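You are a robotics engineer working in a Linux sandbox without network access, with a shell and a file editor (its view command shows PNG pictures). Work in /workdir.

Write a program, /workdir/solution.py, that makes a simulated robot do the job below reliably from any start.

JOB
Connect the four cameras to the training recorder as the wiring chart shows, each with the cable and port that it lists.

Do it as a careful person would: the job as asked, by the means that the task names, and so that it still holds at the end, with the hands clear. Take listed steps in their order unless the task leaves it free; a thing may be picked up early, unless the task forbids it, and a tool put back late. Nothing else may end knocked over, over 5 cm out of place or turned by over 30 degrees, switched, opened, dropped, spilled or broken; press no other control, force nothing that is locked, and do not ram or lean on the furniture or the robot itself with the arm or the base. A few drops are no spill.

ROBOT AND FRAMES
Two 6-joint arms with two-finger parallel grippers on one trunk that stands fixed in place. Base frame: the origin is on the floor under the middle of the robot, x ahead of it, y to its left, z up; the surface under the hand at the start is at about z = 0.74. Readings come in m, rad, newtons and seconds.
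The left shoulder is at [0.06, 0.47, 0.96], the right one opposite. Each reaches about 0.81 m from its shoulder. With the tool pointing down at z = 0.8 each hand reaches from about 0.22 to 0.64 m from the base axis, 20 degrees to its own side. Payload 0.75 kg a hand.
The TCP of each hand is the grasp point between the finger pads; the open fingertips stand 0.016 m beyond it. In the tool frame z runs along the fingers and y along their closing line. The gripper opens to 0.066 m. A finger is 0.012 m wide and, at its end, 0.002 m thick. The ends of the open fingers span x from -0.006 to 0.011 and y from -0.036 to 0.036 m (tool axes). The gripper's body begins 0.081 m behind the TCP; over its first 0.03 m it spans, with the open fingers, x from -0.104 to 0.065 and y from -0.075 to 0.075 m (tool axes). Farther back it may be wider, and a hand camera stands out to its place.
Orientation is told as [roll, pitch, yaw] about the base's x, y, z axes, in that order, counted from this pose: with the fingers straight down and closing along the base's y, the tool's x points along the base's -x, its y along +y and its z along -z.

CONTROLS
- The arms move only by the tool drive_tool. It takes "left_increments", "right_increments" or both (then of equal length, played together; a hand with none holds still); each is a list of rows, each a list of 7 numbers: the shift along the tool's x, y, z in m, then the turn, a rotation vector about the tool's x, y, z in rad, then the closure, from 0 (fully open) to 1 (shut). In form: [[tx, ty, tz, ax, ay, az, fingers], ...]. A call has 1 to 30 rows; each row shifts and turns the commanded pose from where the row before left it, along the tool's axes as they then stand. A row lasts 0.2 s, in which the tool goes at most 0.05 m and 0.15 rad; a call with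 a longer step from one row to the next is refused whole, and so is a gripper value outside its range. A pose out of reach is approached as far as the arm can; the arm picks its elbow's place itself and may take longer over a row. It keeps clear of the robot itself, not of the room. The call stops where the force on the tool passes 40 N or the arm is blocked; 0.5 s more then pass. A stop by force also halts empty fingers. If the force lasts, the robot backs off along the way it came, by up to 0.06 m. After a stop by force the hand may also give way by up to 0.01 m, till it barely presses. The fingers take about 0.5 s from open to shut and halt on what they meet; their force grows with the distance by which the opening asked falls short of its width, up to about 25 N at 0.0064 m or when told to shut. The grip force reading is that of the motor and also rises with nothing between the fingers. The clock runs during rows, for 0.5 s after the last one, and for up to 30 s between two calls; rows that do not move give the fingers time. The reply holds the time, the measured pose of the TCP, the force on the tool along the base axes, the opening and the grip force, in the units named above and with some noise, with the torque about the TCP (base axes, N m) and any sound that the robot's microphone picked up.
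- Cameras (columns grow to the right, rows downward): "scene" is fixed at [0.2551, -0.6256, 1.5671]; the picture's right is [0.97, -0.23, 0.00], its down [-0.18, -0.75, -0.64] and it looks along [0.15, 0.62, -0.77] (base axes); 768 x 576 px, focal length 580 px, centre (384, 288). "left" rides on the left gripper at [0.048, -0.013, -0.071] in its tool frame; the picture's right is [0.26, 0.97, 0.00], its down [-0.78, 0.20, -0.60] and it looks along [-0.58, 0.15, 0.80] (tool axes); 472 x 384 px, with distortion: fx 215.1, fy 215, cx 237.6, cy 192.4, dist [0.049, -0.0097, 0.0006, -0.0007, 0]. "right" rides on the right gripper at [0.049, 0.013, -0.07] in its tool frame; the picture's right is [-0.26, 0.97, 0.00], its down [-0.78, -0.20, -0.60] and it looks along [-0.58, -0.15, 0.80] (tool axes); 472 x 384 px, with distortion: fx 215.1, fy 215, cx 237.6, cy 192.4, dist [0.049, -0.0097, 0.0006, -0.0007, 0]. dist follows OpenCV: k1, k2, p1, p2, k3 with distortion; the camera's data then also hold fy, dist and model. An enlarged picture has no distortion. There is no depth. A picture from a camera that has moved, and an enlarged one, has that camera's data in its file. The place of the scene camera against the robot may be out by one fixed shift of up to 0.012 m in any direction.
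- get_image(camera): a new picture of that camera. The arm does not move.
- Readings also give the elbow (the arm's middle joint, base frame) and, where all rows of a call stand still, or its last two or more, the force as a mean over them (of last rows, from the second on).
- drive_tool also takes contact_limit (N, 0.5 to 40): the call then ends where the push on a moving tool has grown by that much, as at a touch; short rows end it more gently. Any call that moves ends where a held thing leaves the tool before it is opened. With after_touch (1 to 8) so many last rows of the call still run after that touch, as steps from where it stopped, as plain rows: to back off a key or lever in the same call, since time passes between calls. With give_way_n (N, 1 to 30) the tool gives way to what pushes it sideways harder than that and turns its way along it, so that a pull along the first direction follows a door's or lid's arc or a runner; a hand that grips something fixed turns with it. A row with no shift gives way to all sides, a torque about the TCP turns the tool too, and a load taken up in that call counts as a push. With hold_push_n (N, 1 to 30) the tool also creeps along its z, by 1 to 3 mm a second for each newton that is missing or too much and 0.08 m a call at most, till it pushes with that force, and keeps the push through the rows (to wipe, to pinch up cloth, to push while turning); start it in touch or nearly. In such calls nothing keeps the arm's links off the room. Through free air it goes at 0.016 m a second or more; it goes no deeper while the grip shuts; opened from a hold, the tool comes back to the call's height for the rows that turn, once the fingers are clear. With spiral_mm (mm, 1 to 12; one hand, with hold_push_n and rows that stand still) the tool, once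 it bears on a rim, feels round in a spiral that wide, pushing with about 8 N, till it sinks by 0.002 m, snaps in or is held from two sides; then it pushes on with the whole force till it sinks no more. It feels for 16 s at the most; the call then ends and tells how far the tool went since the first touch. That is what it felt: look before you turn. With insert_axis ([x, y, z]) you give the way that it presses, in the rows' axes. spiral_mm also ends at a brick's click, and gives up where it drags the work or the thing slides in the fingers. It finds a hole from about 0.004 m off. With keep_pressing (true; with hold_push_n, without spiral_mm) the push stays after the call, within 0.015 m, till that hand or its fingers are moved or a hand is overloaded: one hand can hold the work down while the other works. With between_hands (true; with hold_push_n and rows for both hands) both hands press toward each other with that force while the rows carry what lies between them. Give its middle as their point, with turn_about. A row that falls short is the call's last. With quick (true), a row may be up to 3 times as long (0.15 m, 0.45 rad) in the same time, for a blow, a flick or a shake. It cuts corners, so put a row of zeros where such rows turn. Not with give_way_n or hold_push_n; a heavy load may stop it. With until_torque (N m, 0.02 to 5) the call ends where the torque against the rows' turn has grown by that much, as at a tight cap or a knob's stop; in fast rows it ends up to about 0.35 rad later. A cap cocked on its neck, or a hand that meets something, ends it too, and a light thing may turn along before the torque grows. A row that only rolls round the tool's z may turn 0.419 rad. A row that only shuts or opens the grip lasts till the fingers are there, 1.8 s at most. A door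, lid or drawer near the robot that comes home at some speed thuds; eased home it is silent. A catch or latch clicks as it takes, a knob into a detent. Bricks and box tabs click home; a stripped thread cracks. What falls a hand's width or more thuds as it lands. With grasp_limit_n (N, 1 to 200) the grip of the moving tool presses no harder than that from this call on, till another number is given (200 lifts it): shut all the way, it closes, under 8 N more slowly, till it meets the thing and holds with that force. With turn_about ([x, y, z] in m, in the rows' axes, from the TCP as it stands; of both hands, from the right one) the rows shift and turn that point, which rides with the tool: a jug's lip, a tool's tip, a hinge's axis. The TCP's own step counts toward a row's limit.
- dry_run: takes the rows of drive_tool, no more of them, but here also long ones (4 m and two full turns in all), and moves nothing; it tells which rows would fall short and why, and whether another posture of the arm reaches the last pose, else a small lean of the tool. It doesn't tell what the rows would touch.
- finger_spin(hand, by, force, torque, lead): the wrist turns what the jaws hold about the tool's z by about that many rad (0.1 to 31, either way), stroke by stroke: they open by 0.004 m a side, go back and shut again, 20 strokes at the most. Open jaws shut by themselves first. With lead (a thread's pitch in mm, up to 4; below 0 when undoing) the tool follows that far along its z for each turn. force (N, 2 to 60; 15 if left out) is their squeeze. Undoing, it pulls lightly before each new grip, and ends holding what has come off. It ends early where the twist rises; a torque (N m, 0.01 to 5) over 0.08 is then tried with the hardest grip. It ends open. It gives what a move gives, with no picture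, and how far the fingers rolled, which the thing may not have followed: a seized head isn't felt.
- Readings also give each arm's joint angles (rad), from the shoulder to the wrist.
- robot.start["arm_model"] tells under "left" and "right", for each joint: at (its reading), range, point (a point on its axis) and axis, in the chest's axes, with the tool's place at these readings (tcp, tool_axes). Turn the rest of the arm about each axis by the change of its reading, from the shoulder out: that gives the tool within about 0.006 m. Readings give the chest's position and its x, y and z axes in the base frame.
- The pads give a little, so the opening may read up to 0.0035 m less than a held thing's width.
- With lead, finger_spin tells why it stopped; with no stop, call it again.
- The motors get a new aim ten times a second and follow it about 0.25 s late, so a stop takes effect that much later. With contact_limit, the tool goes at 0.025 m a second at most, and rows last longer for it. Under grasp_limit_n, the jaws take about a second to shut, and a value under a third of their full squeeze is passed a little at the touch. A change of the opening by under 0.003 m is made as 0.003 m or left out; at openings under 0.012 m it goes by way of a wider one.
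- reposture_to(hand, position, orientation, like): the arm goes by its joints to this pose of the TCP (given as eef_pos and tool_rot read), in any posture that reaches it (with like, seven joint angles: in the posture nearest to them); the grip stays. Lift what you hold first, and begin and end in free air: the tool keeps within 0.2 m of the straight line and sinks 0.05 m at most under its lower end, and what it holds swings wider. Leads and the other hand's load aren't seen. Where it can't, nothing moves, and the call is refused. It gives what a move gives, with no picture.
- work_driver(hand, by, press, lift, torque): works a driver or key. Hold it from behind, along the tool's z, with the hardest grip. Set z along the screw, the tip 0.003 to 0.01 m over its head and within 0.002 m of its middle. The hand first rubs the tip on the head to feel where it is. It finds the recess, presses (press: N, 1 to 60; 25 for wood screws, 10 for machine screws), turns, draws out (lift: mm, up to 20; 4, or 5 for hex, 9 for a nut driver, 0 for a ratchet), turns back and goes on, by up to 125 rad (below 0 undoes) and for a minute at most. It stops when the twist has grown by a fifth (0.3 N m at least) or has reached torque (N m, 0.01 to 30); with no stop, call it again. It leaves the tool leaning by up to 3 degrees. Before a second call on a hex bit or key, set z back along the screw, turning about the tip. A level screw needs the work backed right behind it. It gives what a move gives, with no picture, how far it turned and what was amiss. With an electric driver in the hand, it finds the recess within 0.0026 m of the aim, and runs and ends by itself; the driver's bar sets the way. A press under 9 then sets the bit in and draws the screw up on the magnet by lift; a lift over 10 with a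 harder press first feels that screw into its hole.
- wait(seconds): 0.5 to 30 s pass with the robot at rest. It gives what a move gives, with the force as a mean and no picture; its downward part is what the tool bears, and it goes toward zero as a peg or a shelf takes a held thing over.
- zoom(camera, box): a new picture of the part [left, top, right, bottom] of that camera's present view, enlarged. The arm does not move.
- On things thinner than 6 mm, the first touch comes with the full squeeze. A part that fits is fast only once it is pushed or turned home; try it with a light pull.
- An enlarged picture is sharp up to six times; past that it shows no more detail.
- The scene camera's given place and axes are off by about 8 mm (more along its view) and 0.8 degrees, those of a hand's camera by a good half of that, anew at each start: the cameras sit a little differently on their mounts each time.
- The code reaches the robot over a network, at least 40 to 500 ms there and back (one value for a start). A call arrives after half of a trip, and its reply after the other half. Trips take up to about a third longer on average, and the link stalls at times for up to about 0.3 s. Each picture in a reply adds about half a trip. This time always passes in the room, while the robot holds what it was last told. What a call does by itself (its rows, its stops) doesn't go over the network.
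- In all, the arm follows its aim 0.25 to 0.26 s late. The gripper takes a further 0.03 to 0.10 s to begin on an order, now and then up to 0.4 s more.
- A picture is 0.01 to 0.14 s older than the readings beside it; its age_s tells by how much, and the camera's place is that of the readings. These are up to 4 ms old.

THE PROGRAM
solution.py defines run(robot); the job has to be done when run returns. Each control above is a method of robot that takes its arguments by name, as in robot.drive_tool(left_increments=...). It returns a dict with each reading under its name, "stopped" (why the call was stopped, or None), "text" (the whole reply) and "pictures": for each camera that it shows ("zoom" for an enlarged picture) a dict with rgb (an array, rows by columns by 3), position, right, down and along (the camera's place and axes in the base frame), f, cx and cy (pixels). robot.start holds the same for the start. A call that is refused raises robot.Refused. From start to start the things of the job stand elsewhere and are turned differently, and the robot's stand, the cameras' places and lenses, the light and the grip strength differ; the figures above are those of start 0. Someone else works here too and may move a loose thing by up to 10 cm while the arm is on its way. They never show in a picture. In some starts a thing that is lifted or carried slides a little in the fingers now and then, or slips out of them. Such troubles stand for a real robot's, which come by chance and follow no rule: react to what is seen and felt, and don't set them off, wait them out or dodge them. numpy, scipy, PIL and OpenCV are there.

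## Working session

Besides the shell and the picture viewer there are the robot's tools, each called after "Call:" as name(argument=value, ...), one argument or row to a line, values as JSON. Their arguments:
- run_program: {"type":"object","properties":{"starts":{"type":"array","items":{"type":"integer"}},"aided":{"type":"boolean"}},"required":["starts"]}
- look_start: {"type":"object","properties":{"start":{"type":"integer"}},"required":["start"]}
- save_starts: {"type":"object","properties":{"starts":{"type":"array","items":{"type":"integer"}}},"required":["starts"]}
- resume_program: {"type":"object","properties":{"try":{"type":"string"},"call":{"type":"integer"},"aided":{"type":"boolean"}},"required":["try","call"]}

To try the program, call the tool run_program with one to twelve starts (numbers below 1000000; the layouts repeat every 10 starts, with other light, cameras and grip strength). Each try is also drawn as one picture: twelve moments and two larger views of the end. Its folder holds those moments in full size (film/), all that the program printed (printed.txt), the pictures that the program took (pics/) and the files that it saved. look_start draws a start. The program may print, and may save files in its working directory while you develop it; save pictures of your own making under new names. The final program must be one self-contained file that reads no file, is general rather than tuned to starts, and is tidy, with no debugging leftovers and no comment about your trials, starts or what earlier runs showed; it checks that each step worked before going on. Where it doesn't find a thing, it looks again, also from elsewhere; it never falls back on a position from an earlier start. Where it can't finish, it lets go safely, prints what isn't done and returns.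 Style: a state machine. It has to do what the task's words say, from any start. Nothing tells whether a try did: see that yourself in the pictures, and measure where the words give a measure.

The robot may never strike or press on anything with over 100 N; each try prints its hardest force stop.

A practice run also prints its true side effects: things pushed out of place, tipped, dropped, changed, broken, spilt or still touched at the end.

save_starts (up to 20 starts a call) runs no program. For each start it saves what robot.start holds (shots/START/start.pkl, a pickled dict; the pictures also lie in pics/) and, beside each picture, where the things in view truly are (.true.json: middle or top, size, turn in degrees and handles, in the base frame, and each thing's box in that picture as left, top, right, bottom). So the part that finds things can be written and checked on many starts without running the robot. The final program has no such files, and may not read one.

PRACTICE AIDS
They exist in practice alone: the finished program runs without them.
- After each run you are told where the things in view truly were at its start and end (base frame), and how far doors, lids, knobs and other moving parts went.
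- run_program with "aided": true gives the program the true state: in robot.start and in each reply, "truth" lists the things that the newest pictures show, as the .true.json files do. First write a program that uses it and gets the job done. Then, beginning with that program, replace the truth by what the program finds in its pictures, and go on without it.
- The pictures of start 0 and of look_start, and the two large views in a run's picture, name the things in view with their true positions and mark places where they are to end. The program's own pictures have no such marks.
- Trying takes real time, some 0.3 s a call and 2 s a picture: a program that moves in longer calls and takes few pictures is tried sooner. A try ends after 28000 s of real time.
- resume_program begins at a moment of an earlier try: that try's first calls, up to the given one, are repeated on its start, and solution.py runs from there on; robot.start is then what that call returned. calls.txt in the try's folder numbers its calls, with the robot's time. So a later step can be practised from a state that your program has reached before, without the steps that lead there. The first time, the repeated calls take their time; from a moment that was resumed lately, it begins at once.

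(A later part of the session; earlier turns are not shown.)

View /tmp/m.png

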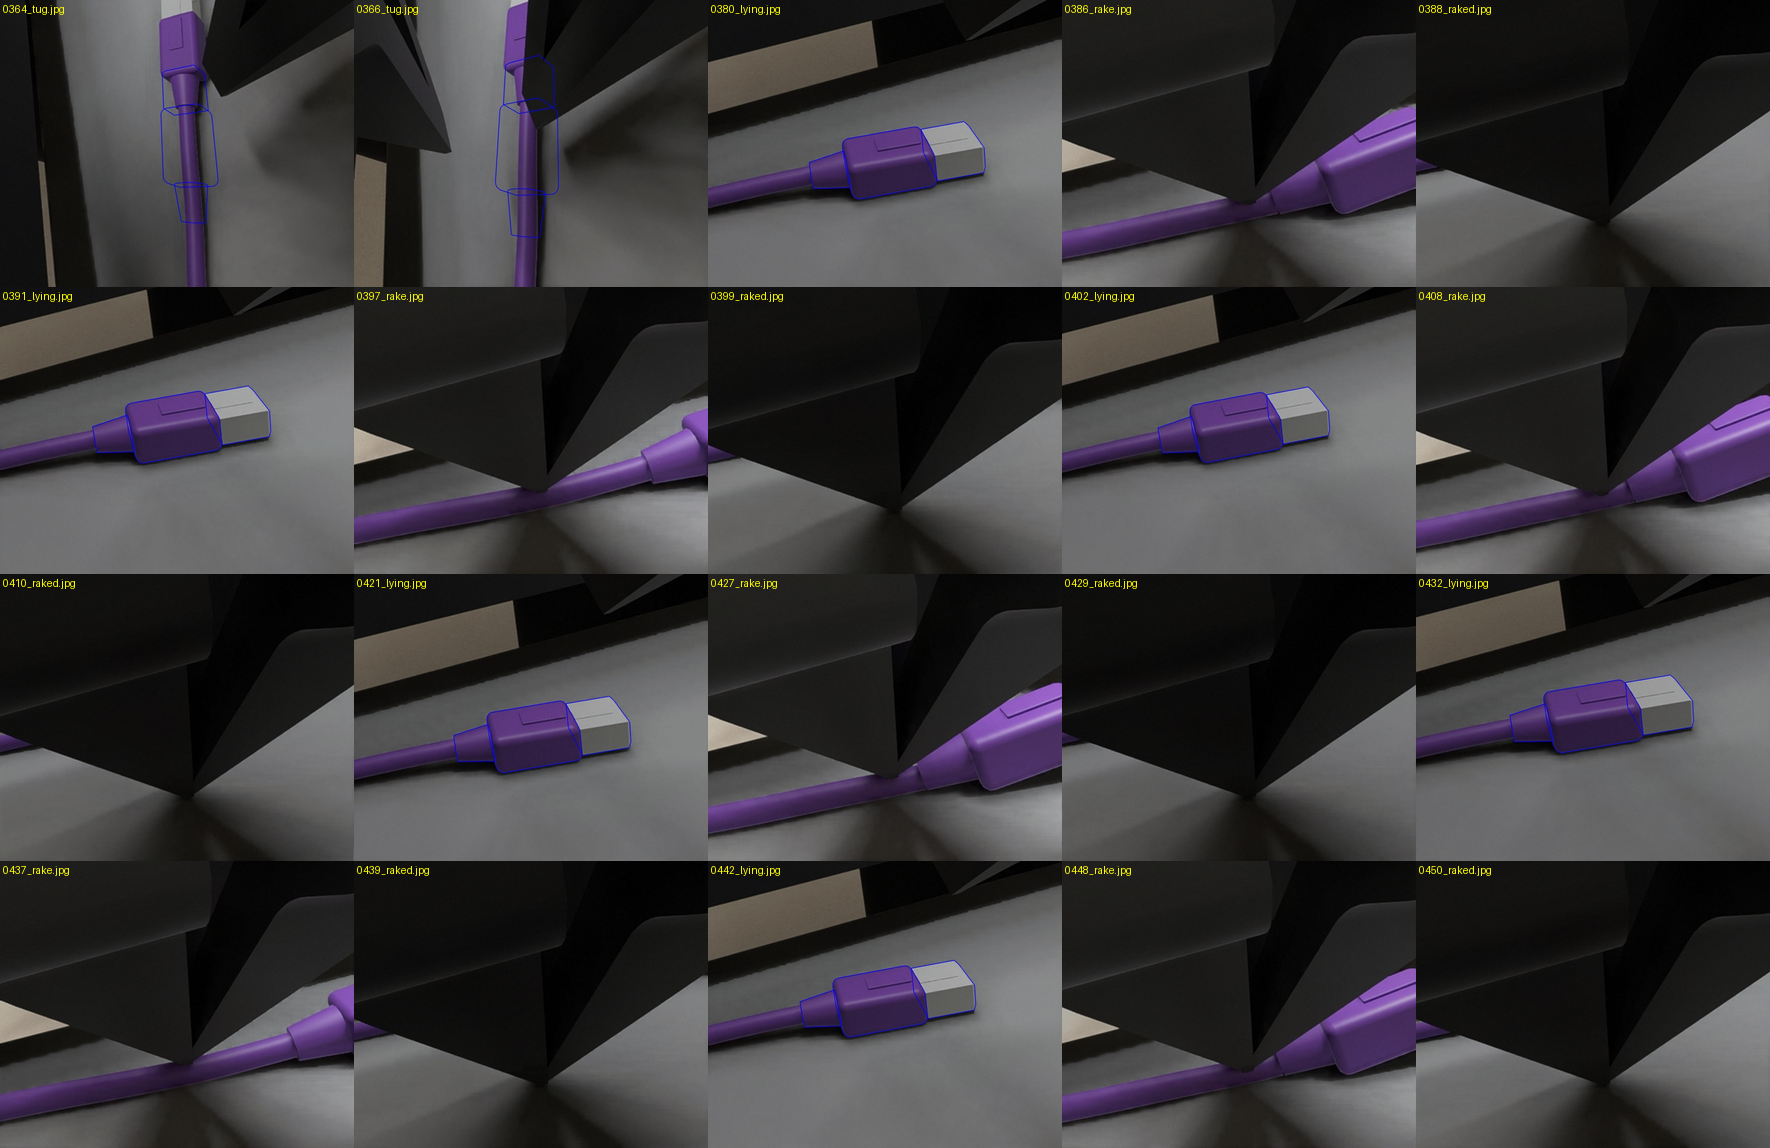

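```bash
cd /workdir; ls; wc -l src/*.py; ls runs | tail -15
```

```text
__pycache__
dev
pics
runs
shots
solution.py
src
start0
    97 src/10_geometry.py
   242 src/20_arm.py
   146 src/30_vision.py
   353 src/40_models.py
   237 src/50_hand.py
   426 src/55_plan.py
   791 src/60_job.py
  2292 total
067_start333
067_start339
067_start343
068_start305
068_start317
068_start333
068_start341
068_start349
068_start351
068_start353
068_start361
068_start363
068_start371
068_start373
068_start383
```

```bash
cd /workdir; cat src/55_plan.py
```

```text
# ---------------------------------------------------------------- choosing what to take, and how

SEATED_DEPTH = NOSE_LENGTH
HOVER, NEAREST_PLACE = 0.11, 0.27
TAILS = (1, 3, 5, 7, 9, 12, 15, 18, 22, 26)


class Grip:
    """A way to pinch a lying plug or cable: the fingers tilted along it, skewed across it and rolled
    about it. Shutting them squares it up."""

    def __init__(self, tilt, skew=0, roll=0, best_tilt=25):
        self.tilt, self.roll, self.square = tilt, roll * DEG, skew == 0 and roll == 0
        self.R = turn(Z * skew * DEG) @ turn(X * roll * DEG) @ turn(-Y * tilt * DEG) @ FINGERS_DOWN
        self.span = BOOT_WIDTH / np.cos(skew * DEG) + 10 * MM * abs(np.tan(skew * DEG))
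        self.cost = abs(tilt - best_tilt) / 12 + (abs(skew) / 18) ** 1.3 + (abs(roll) / 20) ** 1.3
        self.tool = self.placed(self.span + 10 * MM)
        self.held = self.tool.inverse if self.square else Grip(tilt).held
        self.name = (tilt, skew, roll)  #D

    def cost_at(self, roll):
        """What the grip costs on a plug that is rolled so far, or on a cable (None).
        Fingers far askew would jam on a plug's edges, and pass over a cable."""
        if roll is None:
            return self.cost + 6 * (abs(self.roll) > 20 * DEG)
        askew = abs(wrap(4 * (roll - self.roll))) / 4
        by_its_faces = abs(half_wrap(roll - self.roll)) > 45 * DEG
        return self.cost + (askew / (14 * DEG)) ** 1.3 + 3 * by_its_faces + 20 * (askew > 24 * DEG)

    def placed(self, opening, back=0.0, roll=0.0):
        """The tool, its fingertips just over the bench, in the frame that the plug would have if it were not rolled."""
        tips = np.vstack([finger_corners(side, opening, 0)[:4] for side in (1, -1)]) @ self.R.T
        height, closing = 1.2 * MM - BOOT_HEIGHT / 2 - tips[:, 2].min(), self.R[:, 1]
        middle = BOOT_MIDDLE - X * back - tips.mean(0)
        middle += closing * closing[2] * (rise_for(roll) - height - tips[:, 2].mean()) / (1 - closing[2] ** 2)
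        return Pose([middle[0], middle[1], height], self.R)

    def fitted(self, view, others, plug):
        """The opening and the place along the plug that keep the fingertips clearest of other things:
        the share of their way that is covered, the opening, and how far back from the boot's middle."""
        ways = []
        for margin, back in product((12 * MM, 9 * MM, 6 * MM), (0, 3 * MM, 6 * MM, -3 * MM * (self.tilt > 22))):
            opening = self.span + margin
            sweep = lattice(np.linspace(-6.5, 6.5, 7) * MM, np.linspace(-1, 1, 25) * (opening / 2 + 3.5 * MM), [0]) @ self.R.T
            covered = view.read(others, view.project(plug(sweep * [1, 1, 0] + BOOT_MIDDLE - [back, 0, 2 * MM]))).mean()
            ways.append((covered + 3 * abs(back) - 3 * margin, covered, opening, back))
        return min(ways)[1:]


PLUG_GRIPS = [Grip(tilt, skew, roll) for tilt, skew, roll in product(
    (25, 32, 40, 21, 17, 8, -5, -20, -35), (0, 15, -15, 30, -30, 42, -42, 54, -54),
    (0, 9, -9, 17, -17, 26, -26, 35, -35, 44, -44, 53, -53, 62, -62)) if abs(tilt) + abs(roll) < 68]
CABLE_GRIPS = [Grip(*angles, 8) for angles in product((8, 25, -12, -30), (0, 25, -25), (0, 12, -12, 24, -24, 36, -36))]
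RAKE, RAKE_BEFORE, RISKY_BEFORE = Grip(38), STAND_X + 0.045, STAND_X + 0.067


def backed(tool, distance):
    return tool @ Pose(-Z * distance)


def at_socket(socket_pose, held, depth, aside=0.0, up=0.0):
    """The tool's pose that puts the held plug's tip that deep into a socket."""
    return socket_pose @ Pose([depth - NOSE_LENGTH, aside, up]) @ held.inverse


def insertion_cost(hand, socket, held, spare=0.0):
    """How awkward it is to plug in with the plug held so; infinite where the hand cannot."""
    home, before = (at_socket(socket.pose, held, depth) for depth in (SEATED_DEPTH, -0.04))
    if not (hand.can(home, spare / 2, spare) and hand.can(before, spare, spare)):
        return np.inf
    stretch = np.linalg.norm(home(-Z * WRIST_TO_TCP) - hand.chain.shoulder)
    return (100 * max(0, stretch - 0.545) + 12 * max(0, 0.25 - hand.posture(before)[4])
            + 2 * socket.setbacks[hand.side])


def inserters(socket, hands):
    """The hands and square grips that serve for a socket, with how much worse each is than the best."""
    costs = {(hand, grip): grip.cost + insertion_cost(hand, socket, grip.held, 2 * MM)
             + sum(3 * np.isinf(insertion_cost(hand, socket, grip.held @ pitched(slip))) for slip in (-3 * DEG, 3 * DEG))
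             for hand in hands for grip in PLUG_GRIPS if grip.square}
    return {way: cost - min(costs.values()) for way, cost in costs.items() if cost < np.inf}


def can_take(hand, plug, grip, spare=4 * MM):
    return ((plug @ grip.tool)(GRIPPER_BODY)[:, 2].min() > TABLE_Z + 8 * MM
            and all(hand.can(backed(plug @ grip.tool, distance), 3 * MM + spare, spare) for distance in (0, 0.04, HOVER)))


def rake_spot(plug, twist=0.0):
    """Where to aim the grip that rakes a plug off the stand: facing that, just beyond the plug's cable."""
    return level(plug(CONE_END - X * 6 * MM) - X * 0.01, np.pi + twist) @ Pose(-BOOT_MIDDLE)


def other_things(view, cable, plug):
    """Where the picture shows cables, other than the plug (or the stretch of cable) at that pose."""
    own = grow(view.mask(*(plug(solid) for solid in (BOOT, CONE, NOSE, STUB))), 1 + 0.7 * MM * view.scale(plug.t))
    return np.float32(view.coloured & ~(own & grow(cable.pixels(view), 2)))


class Sighting:
    """A cable's loose end, with the trail behind it and how doubtful it is: the pose of its plug or, where that
    is hidden, of the last that shows of the cable. mate is the cable's other plug, if that shows too,
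    and leash how far the end may go from a seated one."""

    def __init__(self, cable, pose, trail, doubt, hidden=False):
        self.cable, self.pose, self.trail, self.doubt = cable, pose, trail, doubt
        self.hidden, self.mate, self.leash = hidden, None, 0.45


def on_bench(view, point):
    """Where on the bench a point above it seems to lie."""
    return view.hit(view.project(point), Z * LYING_Z, Z)


def vivid(view, chosen, least=VIVID):
    """Those of the chosen pixels that are of a strong colour, less the thin fringes where two colours meet."""
    return cv2.morphologyEx(np.uint8(chosen & (view.saturation > least) & ~view.fingers), cv2.MORPH_OPEN, np.ones((3, 3)))


def bench_points(view, chosen):
    """The points on the bench behind those of the chosen pixels that are vivid."""
    return view.hit(np.argwhere(vivid(view, chosen)[::3, ::3])[:, ::-1] * 3, Z * LYING_Z, Z)


def loose_plugs(views, cable, devices, expected=None):
    """The cable's loose plugs that the last of the pictures shows; seated ones and mirror images are left out."""
    view, sightings = views[-1], []
    plugs = find_plugs(view, cable)
    if expected:
        plugs.append(best_heading(view, plug_evidence(view, cable), expected(BOOT_MIDDLE),
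                                  expected.heading + np.arange(-12, 13, 4) * DEG, 0.015))
    seated = [on_bench(view, seat(way * BOOT_MIDDLE)) for seat in cable.seats for way in (1, -1)]
    for score, pose in plugs:
        middle = pose(BOOT_MIDDLE)
        apart = 0.008 + 0.035 * np.linalg.norm(middle - view.camera.t)
        if clearance(devices, middle[None]) < 0 or any(np.linalg.norm(middle - seat) < apart for seat in seated):
            continue
        fit = fit_plug(view, cable, pose, 3 * MM, 0)
        if fit.share > 0.4:
            trail = max((trace_cable(seen, plug_evidence(seen, cable), pose, 28) for seen in views), key=len)
            doubt = 8 * max(0, 0.85 - score) + 10 * max(0, 0.8 - fit.share)
            doubt *= 1 + 3 * sum(np.linalg.norm(place - pose.t) < 0.06 for place in cable.mirages)
            sightings.append(Sighting(cable, pose, trail, doubt))
    sightings.sort(key=lambda sighting: sighting.doubt)
    sightings = [sighting for k, sighting in enumerate(sightings) if all(
        np.linalg.norm(sighting.pose(BOOT_MIDDLE) - other.pose(BOOT_MIDDLE)) > 12 * MM for other in sightings[:k])]
    sightings = sightings[:len(cable.open_sockets)]
    if len(sightings) == 2:
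        sightings[0].mate, sightings[1].mate = sightings[1].pose, sightings[0].pose
    return sightings


def cable_trails(view, cable):
    """Trails along all that shows of a cable, in both directions."""
    evidence, points = plug_evidence(view, cable), bench_points(view, cable.pixels(view))
    trails = [trace_cable(view, evidence, level(point, heading * DEG) @ Pose(-CONE_END), 65)
              for point in points[::len(points) // 10 + 1] for heading in range(0, 360, 60)]
    return sorted((trail for trail in trails if len(trail) > 8), key=len, reverse=True)


def course(points):
    """Poses a centimetre apart along a row of points, facing the way to the first."""
    lengths = np.r_[0, np.cumsum(np.linalg.norm(np.diff(points, axis=0), axis=1))]
    points = np.transpose([np.interp(np.arange(0, lengths[-1], 0.01), lengths, axis) for axis in points.T])
    ahead = -gaussian_filter1d(points, 1.2, axis=0, order=1, mode='nearest')
    return [level(point, np.arctan2(way[1], way[0])) for point, way in zip(points, ahead)]


def hidden_ends(views, cable):
    """The places where the cable ends or passes out of sight, first the one farthest along it from its seated plug.
    Short gaps, where it runs under something, are bridged."""
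    points = np.vstack([bench_points(view, cable.pixels(view)) for view in views])
    points = np.unique(np.round(points[np.linalg.norm(points[:, :2], axis=1) < 0.8] / (5 * MM)), axis=0) * 5 * MM
    if len(points) < 20:
        return []
    tree, ends = cKDTree(points), []
    links = minimum_spanning_tree(tree.sparse_distance_matrix(tree, 0.06)).maximum(tree.sparse_distance_matrix(tree, 0.013))
    seats = [on_bench(view, seat(CONE_END)) for seat in cable.seats for view in views]
    known = list(tree.query(seats or [np.median(points, 0)])[1])
    from_seat = dijkstra(links, False, known, min_only=True) if seats else np.ones(len(points))
    for doubt in (3, 9 if seats else 3):
        lengths, before, _ = dijkstra(links, False, known, True, min_only=True)
        path = [np.nan_to_num(lengths, posinf=0).argmax()]
        while before[path[-1]] >= 0 and from_seat[path[-1]] > 0.1:
            path.append(before[path[-1]])
        known += path
        if lengths[path[0]] - lengths[path[-1]] > 0.05:
            end, *back = course(points[path])
            ends.append(Sighting(cable, end, back[2:], doubt, hidden=True))
            ends[-1].leash = min(ends[-1].leash, from_seat[path[0]] - 0.03)
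    return ends


def lane_of(views, cable, middle):
    """How far ahead the cable lies near the middle of the bench."""
    points = np.vstack([middle] + [bench_points(view, cable.pixels(view)) for view in views])
    return np.median(points[np.abs(points[:, 1]) < 0.27, 0])


def among_devices(views, cable, middle):
    """Whether a part of the cable lies between or on the devices."""
    return sum(np.all(np.abs(bench_points(view, cable.pixels(view)) - middle - X * 0.26) < [0.06, 0.45, 1], axis=1).sum()
               for view in views) > 30


def crossings(views, cables):
    """Where one cable passes over another, by (upper, lower); the upper one cuts the lower one's picture in pieces."""
    found = []
    for view, (upper, lower) in product(views, permutations(cables, 2)):
        count, labels = cv2.connectedComponents(vivid(view, lower.pixels(view)))
        above, beside = (grow(upper.pixels(view), pixels) for pixels in (2, 5))
        ends = [np.argwhere(beside & (labels == k)) for k in range(1, count) if np.sum(labels == k) > 40]
        for one, other in combinations(filter(len, ends), 2):
            gaps, nearest = cKDTree(one).query(other)
            row, column = (other[gaps.argmin()] + one[nearest[gaps.argmin()]]) // 2
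            point = view.hit([column, row], Z * LYING_Z, Z)
            if gaps.min() < 0.055 * view.scale(point) and above[row, column]:
                dbg('over', upper.name, lower.name, np.round(point[:2], 3), round(gaps.min()))  #D
                found.append(((upper, lower), point))
    return dict(sorted(found, key=lambda crossing: -abs(crossing[1][1])))


class Hook:
    """Two cables that are hooked into each other at a point. They come apart when the plug of the leg that lies on top
    is carried across the other's nearest leg. Bearings about the point count from that leg, the way the plug has to go."""

    def __init__(self, upper, lower, point):
        self.cables, self.point, self.way, self.moves_left = (upper, lower), point, 0, 6

    def heading(self, place):
        return np.arctan2(*(place - self.point)[1::-1])

    def ends(self, sightings):
        """The two plugs that have to change places; None if they do not show."""
        pairs = list(product(*([end for end in sightings if end.cable is cable and end.doubt < 4] for cable in self.cables)))
        if pairs and not self.way:
            angle, ends = min(((wrap(self.heading(lower.pose.t) - self.heading(upper.pose.t)), (upper, lower))
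                               for upper, lower in pairs), key=lambda pair: abs(pair[0]))
            self.way = np.copysign(1, angle)
            for end in ends:
                end.cable.laid = [end.pose.t]
        return min(pairs, key=lambda ends: sum(np.linalg.norm(end.pose.t - end.cable.laid[-1]) for end in ends), default=None)

    def next_move(self, upper, lower, farthest):
        """The plug to move next and where to, or None once they are apart. Where the stand leaves no room
        beyond the lower leg, that is shifted first, and before it the upper one if that is in its way."""
        def bearing(place):
            return self.way * wrap(self.heading(place) - self.heading(lower.pose.t))

        def swung(end, angle):
            reach = np.linalg.norm(end.pose.t - self.point) + 0.01
            return level(self.point, self.heading(lower.pose.t) + self.way * angle) @ Pose(X * reach)

        gap = 0.022 / min(np.linalg.norm(end.pose.t - self.point) for end in (upper, lower))
        now, wish = bearing(upper.pose.t), np.clip(bearing(lower.mate.t) / 2 if lower.mate else 0, gap, 2 * gap)
        best = max((angle for angle in np.linspace(wish, now, 40)
                    if NEAREST_PLACE - 0.015 < swung(upper, angle).t[0] < farthest), default=now)
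        dbg('hook', [c.name for c in self.cables], np.round(upper.pose.t[:2], 3), np.round(lower.pose.t[:2], 3), 'gap now wish best', np.round(np.array([gap, now, wish, best]) / DEG, 1))  #D
        if now > gap / 2:
            return None
        if best > 0.8 * gap:
            return upper, swung(upper, best)
        if best - now > 2.2 * gap:
            return lower, swung(lower, now + gap)
        return upper, swung(upper, best - 3.2 * gap)


def standing_plug(view, socket):
    """The pose of the cable's plug if the picture shows it standing in the socket, all the way or not; else None."""
    if not view.inside(view.project(socket.pose(BOOT))).all():
        return None
    own = socket.cable.pixels(view)
    others = view.fingers | grow(view.coloured & ~own, 1)
    fit = max((fit_edges(view, plug_model(socket.cable, others, False), socket.pose @ Pose(-X * gap * MM),
                         [5 * MM, 2 * MM, 0.7 * MM, 0.02, 0.02, 0.04], (10, 7, 5, 3, 2, 2)) for gap in (0, 5, 10)),
              key=lambda fit: fit.count)
    boot = view.mask(fit.pose(BOOT)) & ~others
    dbg('shows', socket.name, round(own[boot].mean(), 2), boot.sum(), fit.count, round(fit.share, 2), np.round(socket.pose.inverse(fit.pose.t) / MM, 1))  #D
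    return fit.pose if fit.share > 0.6 and boot.sum() > 500 and own[boot].mean() > 0.7 else None


def leaning_point(view, cable):
    """Where the cable shows against the face of the stand, or None."""
    pixels = np.argwhere(vivid(view, cable.pixels(view), 1.2 * VIVID))[:, ::-1]
    points = view.hit(pixels[view.ray(pixels)[:, 0] < 0], STAND_FOOT, X)
    points = points[(np.abs(points - STAND_FOOT - Z * 0.033) < [1, 0.45, 0.034]).all(1)]
    dbg('lean', cable.name, len(points), np.round(points.max(0), 3) if len(points) else '')  #D
    return np.median(points, 0) if len(points) > 15 else None


def leg_pinches(view, cable, hand, apex):
    """The ways to pinch a leg of the cable's loop a little before its apex, as (cost, spot, grip)."""
    spots = [pose @ Pose(-BOOT_MIDDLE) for trail in cable_trails(view, cable)[:4] for pose in trail[2:-2]
             if np.linalg.norm(pose.t - apex) < 0.17]
    grips = sorted((grip for grip in CABLE_GRIPS if not grip.roll), key=lambda grip: grip.cost)
    return [(grip.cost + 30 * grip.fitted(view, other_things(view, cable, spot), spot)[0] + 3 * abs(spot.R[1, 0])
             + 50 * abs(spot(BOOT_MIDDLE)[0] - STAND_X - 0.075)
             + sum(2 * (np.linalg.norm(place - spot.t) < 0.04) for place, _ in cable.tried), spot, grip)
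            for spot in spots for grip in islice((grip for grip in grips if can_take(hand, spot, grip)), 1)]


class Pick:
    """A plan to take a plug for a socket: by its boot, or by its cable so many centimetres behind it (tail).
    final is the grip with which the same hand plugs it in; without one the plug is only moved to a better place."""

    def __init__(self, sighting, socket, hand, grip, spot, tail, cost, final=None):
        self.socket, self.hand, self.grip, self.spot, self.tail, self.final = socket, hand, grip, spot, tail, final
        self.sighting, self.regrips_left = sighting, 2
        self.plug, self.cable, self.trail = sighting.pose, sighting.cable, [] if tail else sighting.trail
        self.origin, self.hover = self.plug.t, backed(spot @ grip.tool, HOVER)
        self.doubt = sighting.doubt + sum(1.5 + 4 * (way in (tail, None)) for place, way in self.cable.tried
                                          if np.linalg.norm(place - self.origin) < 0.03)
        self.cost = cost + self.doubt + (tail and 4 + tail / 4) + (0 if final else 3 + 2 * len(self.cable.laid))
        self.cost += sum(socket.setbacks.values()) + 12 * np.linalg.norm(socket.pose.t - self.origin)
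        urgent = socket.begun or (grip is RAKE and self.doubt < 8)
        place = 0.3 if self.cable.astray else self.cable.turn
        self.cost += 0 if urgent else 170 - 120 * self.origin[0] if socket.framed else 45 + 15 * place
        other, = (s for s in self.cable.sockets if s is not socket)
        if socket.begun and self.cable.laid:
            self.cost += 8 * (np.linalg.norm(self.origin - self.cable.laid[-1]) > 0.06)
        elif sighting.mate and other.pose:
            mate_on_left = self.plug.inverse(sighting.mate.t)[1] > 0
            self.cost += 8 * (mate_on_left != (other.pose.t[1] > socket.pose.t[1]))


def plan_picks(sighting, hands, views):
    """All ways to go on with a loose end toward its cable's next socket."""
    spots = {tail: sighting.trail[tail] @ Pose(-BOOT_MIDDLE) for tail in TAILS if tail < len(sighting.trail) - 1
             and clearance([box for box in hands[0].obstacles if box is not STAND], sighting.trail[tail].t[None]) > 0.025}
    socket = sighting.cable.open_sockets[0]
    ways, picks = inserters(socket, hands), []
    for tail, spot in (spots if sighting.hidden else {0: sighting.pose, **spots}).items():
        view = max(views, key=lambda view: view.scale(spot.t) * (view.read(view.fingers, view.project(spot(BOOT)), 1).max() < 1))
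        others, roll = other_things(view, sighting.cable, spot), None if tail else sighting.cable.roll
        grips = sorted(CABLE_GRIPS if tail else PLUG_GRIPS, key=lambda grip: grip.cost_at(roll))[:250]
        for hand in hands if ways else ():
            for grip in islice((grip for grip in grips if can_take(hand, spot, grip)), 1 if tail else 14):
                cost = grip.cost_at(roll) + 30 * grip.fitted(view, others, spot)[0]
                cost += sighting.hidden * 80 * max(0, spot.t[0] - socket.pose.t[0] + 0.1)
                picks.append(Pick(sighting, socket, hand, grip, spot, tail, cost))
                finals = {square: more - square.cost if square.tilt == grip.tilt else more + 2
                          for (inserter, square), more in ways.items() if inserter is hand}
                if finals and not tail and not sighting.cable.goal and abs(half_wrap(roll - grip.roll)) < 45 * DEG:
                    final = min(finals, key=finals.get)
                    picks.append(Pick(sighting, socket, hand, grip, spot, tail, cost + finals[final], final))
    spot, along_stand = rake_spot(sighting.pose), abs(sighting.pose.R[0, 0]) < 0.7
    if sighting.cable.seats and not sighting.hidden and along_stand and sighting.pose(BOOT_MIDDLE)[0] < RAKE_BEFORE:
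        picks += [Pick(sighting, socket, hand, RAKE, spot, 0, 0) for hand in hands if hand.can(backed(spot @ RAKE.tool, 0.06))]
    return picks


def rescuing(picks):
    """Of picks for the recorder, those to choose from. A cable throws its loop toward the stand as its second plug
    goes in, so a loose end that it could sweep over the bench's edge goes before it."""
    def in_its_sweep(pick):
        ends = sorted((pick.origin[1], pick.cable.seats[0].t[1]))
        return ends[0] < sweep[1] and sweep[0] < ends[1]

    for pick in picks:
        pick.cable.at_risk |= bool(pick.doubt < 4 and pick.origin[0] < RISKY_BEFORE)
    best = min(picks, key=lambda pick: pick.cost)
    sweep = sorted(socket.pose.t[1] for socket in best.cable.sockets)
    first = [pick for pick in picks if pick.cable.at_risk and pick.doubt < 8 and in_its_sweep(pick)]
    return first if first and not best.cable.at_risk else picks


def next_takers(pick, hands):
    """The hands that serve well for the pick's socket, with the grips in which they would take the plug.
    A twisted cable rolls its plug back the same way wherever that is laid."""
    return [(hand, min((grip for grip in PLUG_GRIPS if grip.tilt == square.tilt), key=lambda grip: grip.cost_at(pick.cable.roll)))
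            for (hand, square), cost in inserters(pick.socket, hands).items() if cost < 1.2]


def room_around(pick, views):
    """A function that tells how far other cables, and the seated end of its own, stay from the plug at some place."""
    points = [np.zeros(3)] + [bench_points(view, ~pick.cable.pixels(view)) for view in views]
    for view, seat in product(views, pick.cable.seats):
        own = bench_points(view, pick.cable.pixels(view))
        points.append(own[np.linalg.norm(own - seat.t, axis=1) < 0.12])
    others, plug = cKDTree(np.vstack(points)), lattice([-0.025, -0.01, 0.01], [0], [0])
    return lambda place: others.query(place(plug))[0].min()


def overreach(pick, place):
    """The cost of taking what is held so far from its cable's seated end that it might pull on that."""
    back = pick.tail * 0.01
    return sum(100 * max(0, np.linalg.norm(place(-X * back) - seat.t)
                         - max(pick.sighting.leash - back, np.linalg.norm(pick.spot.t - seat.t))) for seat in pick.cable.seats)


def resting_places(pick, views):
    """Places to leave the plug at, each with its cost: best clear, on the way to its socket, and with the cable
    drawn out straight behind it. Turning the plug the wrong way round would curl the cable up, and turning
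    a hidden end far would wind the rest of it round the fingers."""
    def cost(place):
        pull, shift = place(-X * 0.05) - anchor, np.linalg.norm(place.t - pick.plug.t)
        curl = abs(place.heading - chord - wrap(np.arctan2(pull[1], pull[0]) - chord)) / (40 * DEG)
        return (10 * abs(shift - 0.05) + 6 * np.linalg.norm(place.t - pick.socket.pose.t) + overreach(pick, place)
                + (30 + 60 * abs(pick.cable.roll)) * max(0, 0.12 - np.linalg.norm(pull))
                + 120 * max(0, 0.04 - room(place)) + curl * min(curl, 3)
                + pick.sighting.hidden * 8 * max(0, abs(wrap(place.heading - pick.plug.heading)) - 60 * DEG)
                + sum(40 * max(0, 0.08 - np.linalg.norm(place.t - earlier)) for earlier in pick.cable.laid))

    trail = [pick.plug @ Pose(CONE_END)] + pick.trail[1:14]
    anchor, room = trail[-1](-X * 0.01 * (14 - len(trail))), room_around(pick, views)
    way = np.unwrap([pose.heading for pose in trail])[-1]
    chord = way + wrap(np.arctan2(*(pick.plug.t - anchor)[1::-1]) - way)
    places = [level([x, y, LYING_Z], heading * DEG) for x, y, heading in lattice(
        np.arange(NEAREST_PLACE, 0.46, 0.02), np.arange(-0.36, 0.37, 0.02), np.arange(-120, 121, 15))]
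    return [(cost(place), place) for place in places]


def nearby_places(pick, views, goal):
    """Places to put the plug down at, each with its cost: best just clear, and near the goal."""
    room, shifts = room_around(pick, views), np.arange(-0.15, 0.151, 0.015)
    places = [(20 * np.hypot(x, y) + abs(angle) / 40, level(np.r_[goal.t[:2] + [x, y], LYING_Z], goal.heading + angle * DEG))
              for x, y, angle in lattice(shifts, shifts, np.arange(-90, 91, 15))]
    return [(cost + 400 * max(0, 0.018 - room(place)), place) for cost, place in places]


def can_leave(hand, held, place, takers):
    """Whether the hand can set the plug down there, and one of the takers, if any are named, can have it."""
    tool = place @ held.inverse
    return (clearance(hand.obstacles, place(np.array([NOSE_TIP, CONE_END]) + Z * 0.025)) > 0.03
            and all(hand.can(tool.shifted(Z * z), 0.012, 4 * MM) for z in (0, 0.06))
            and (not takers or any(can_take(taker, place, grip, 0.012) for taker, grip in takers)))
```

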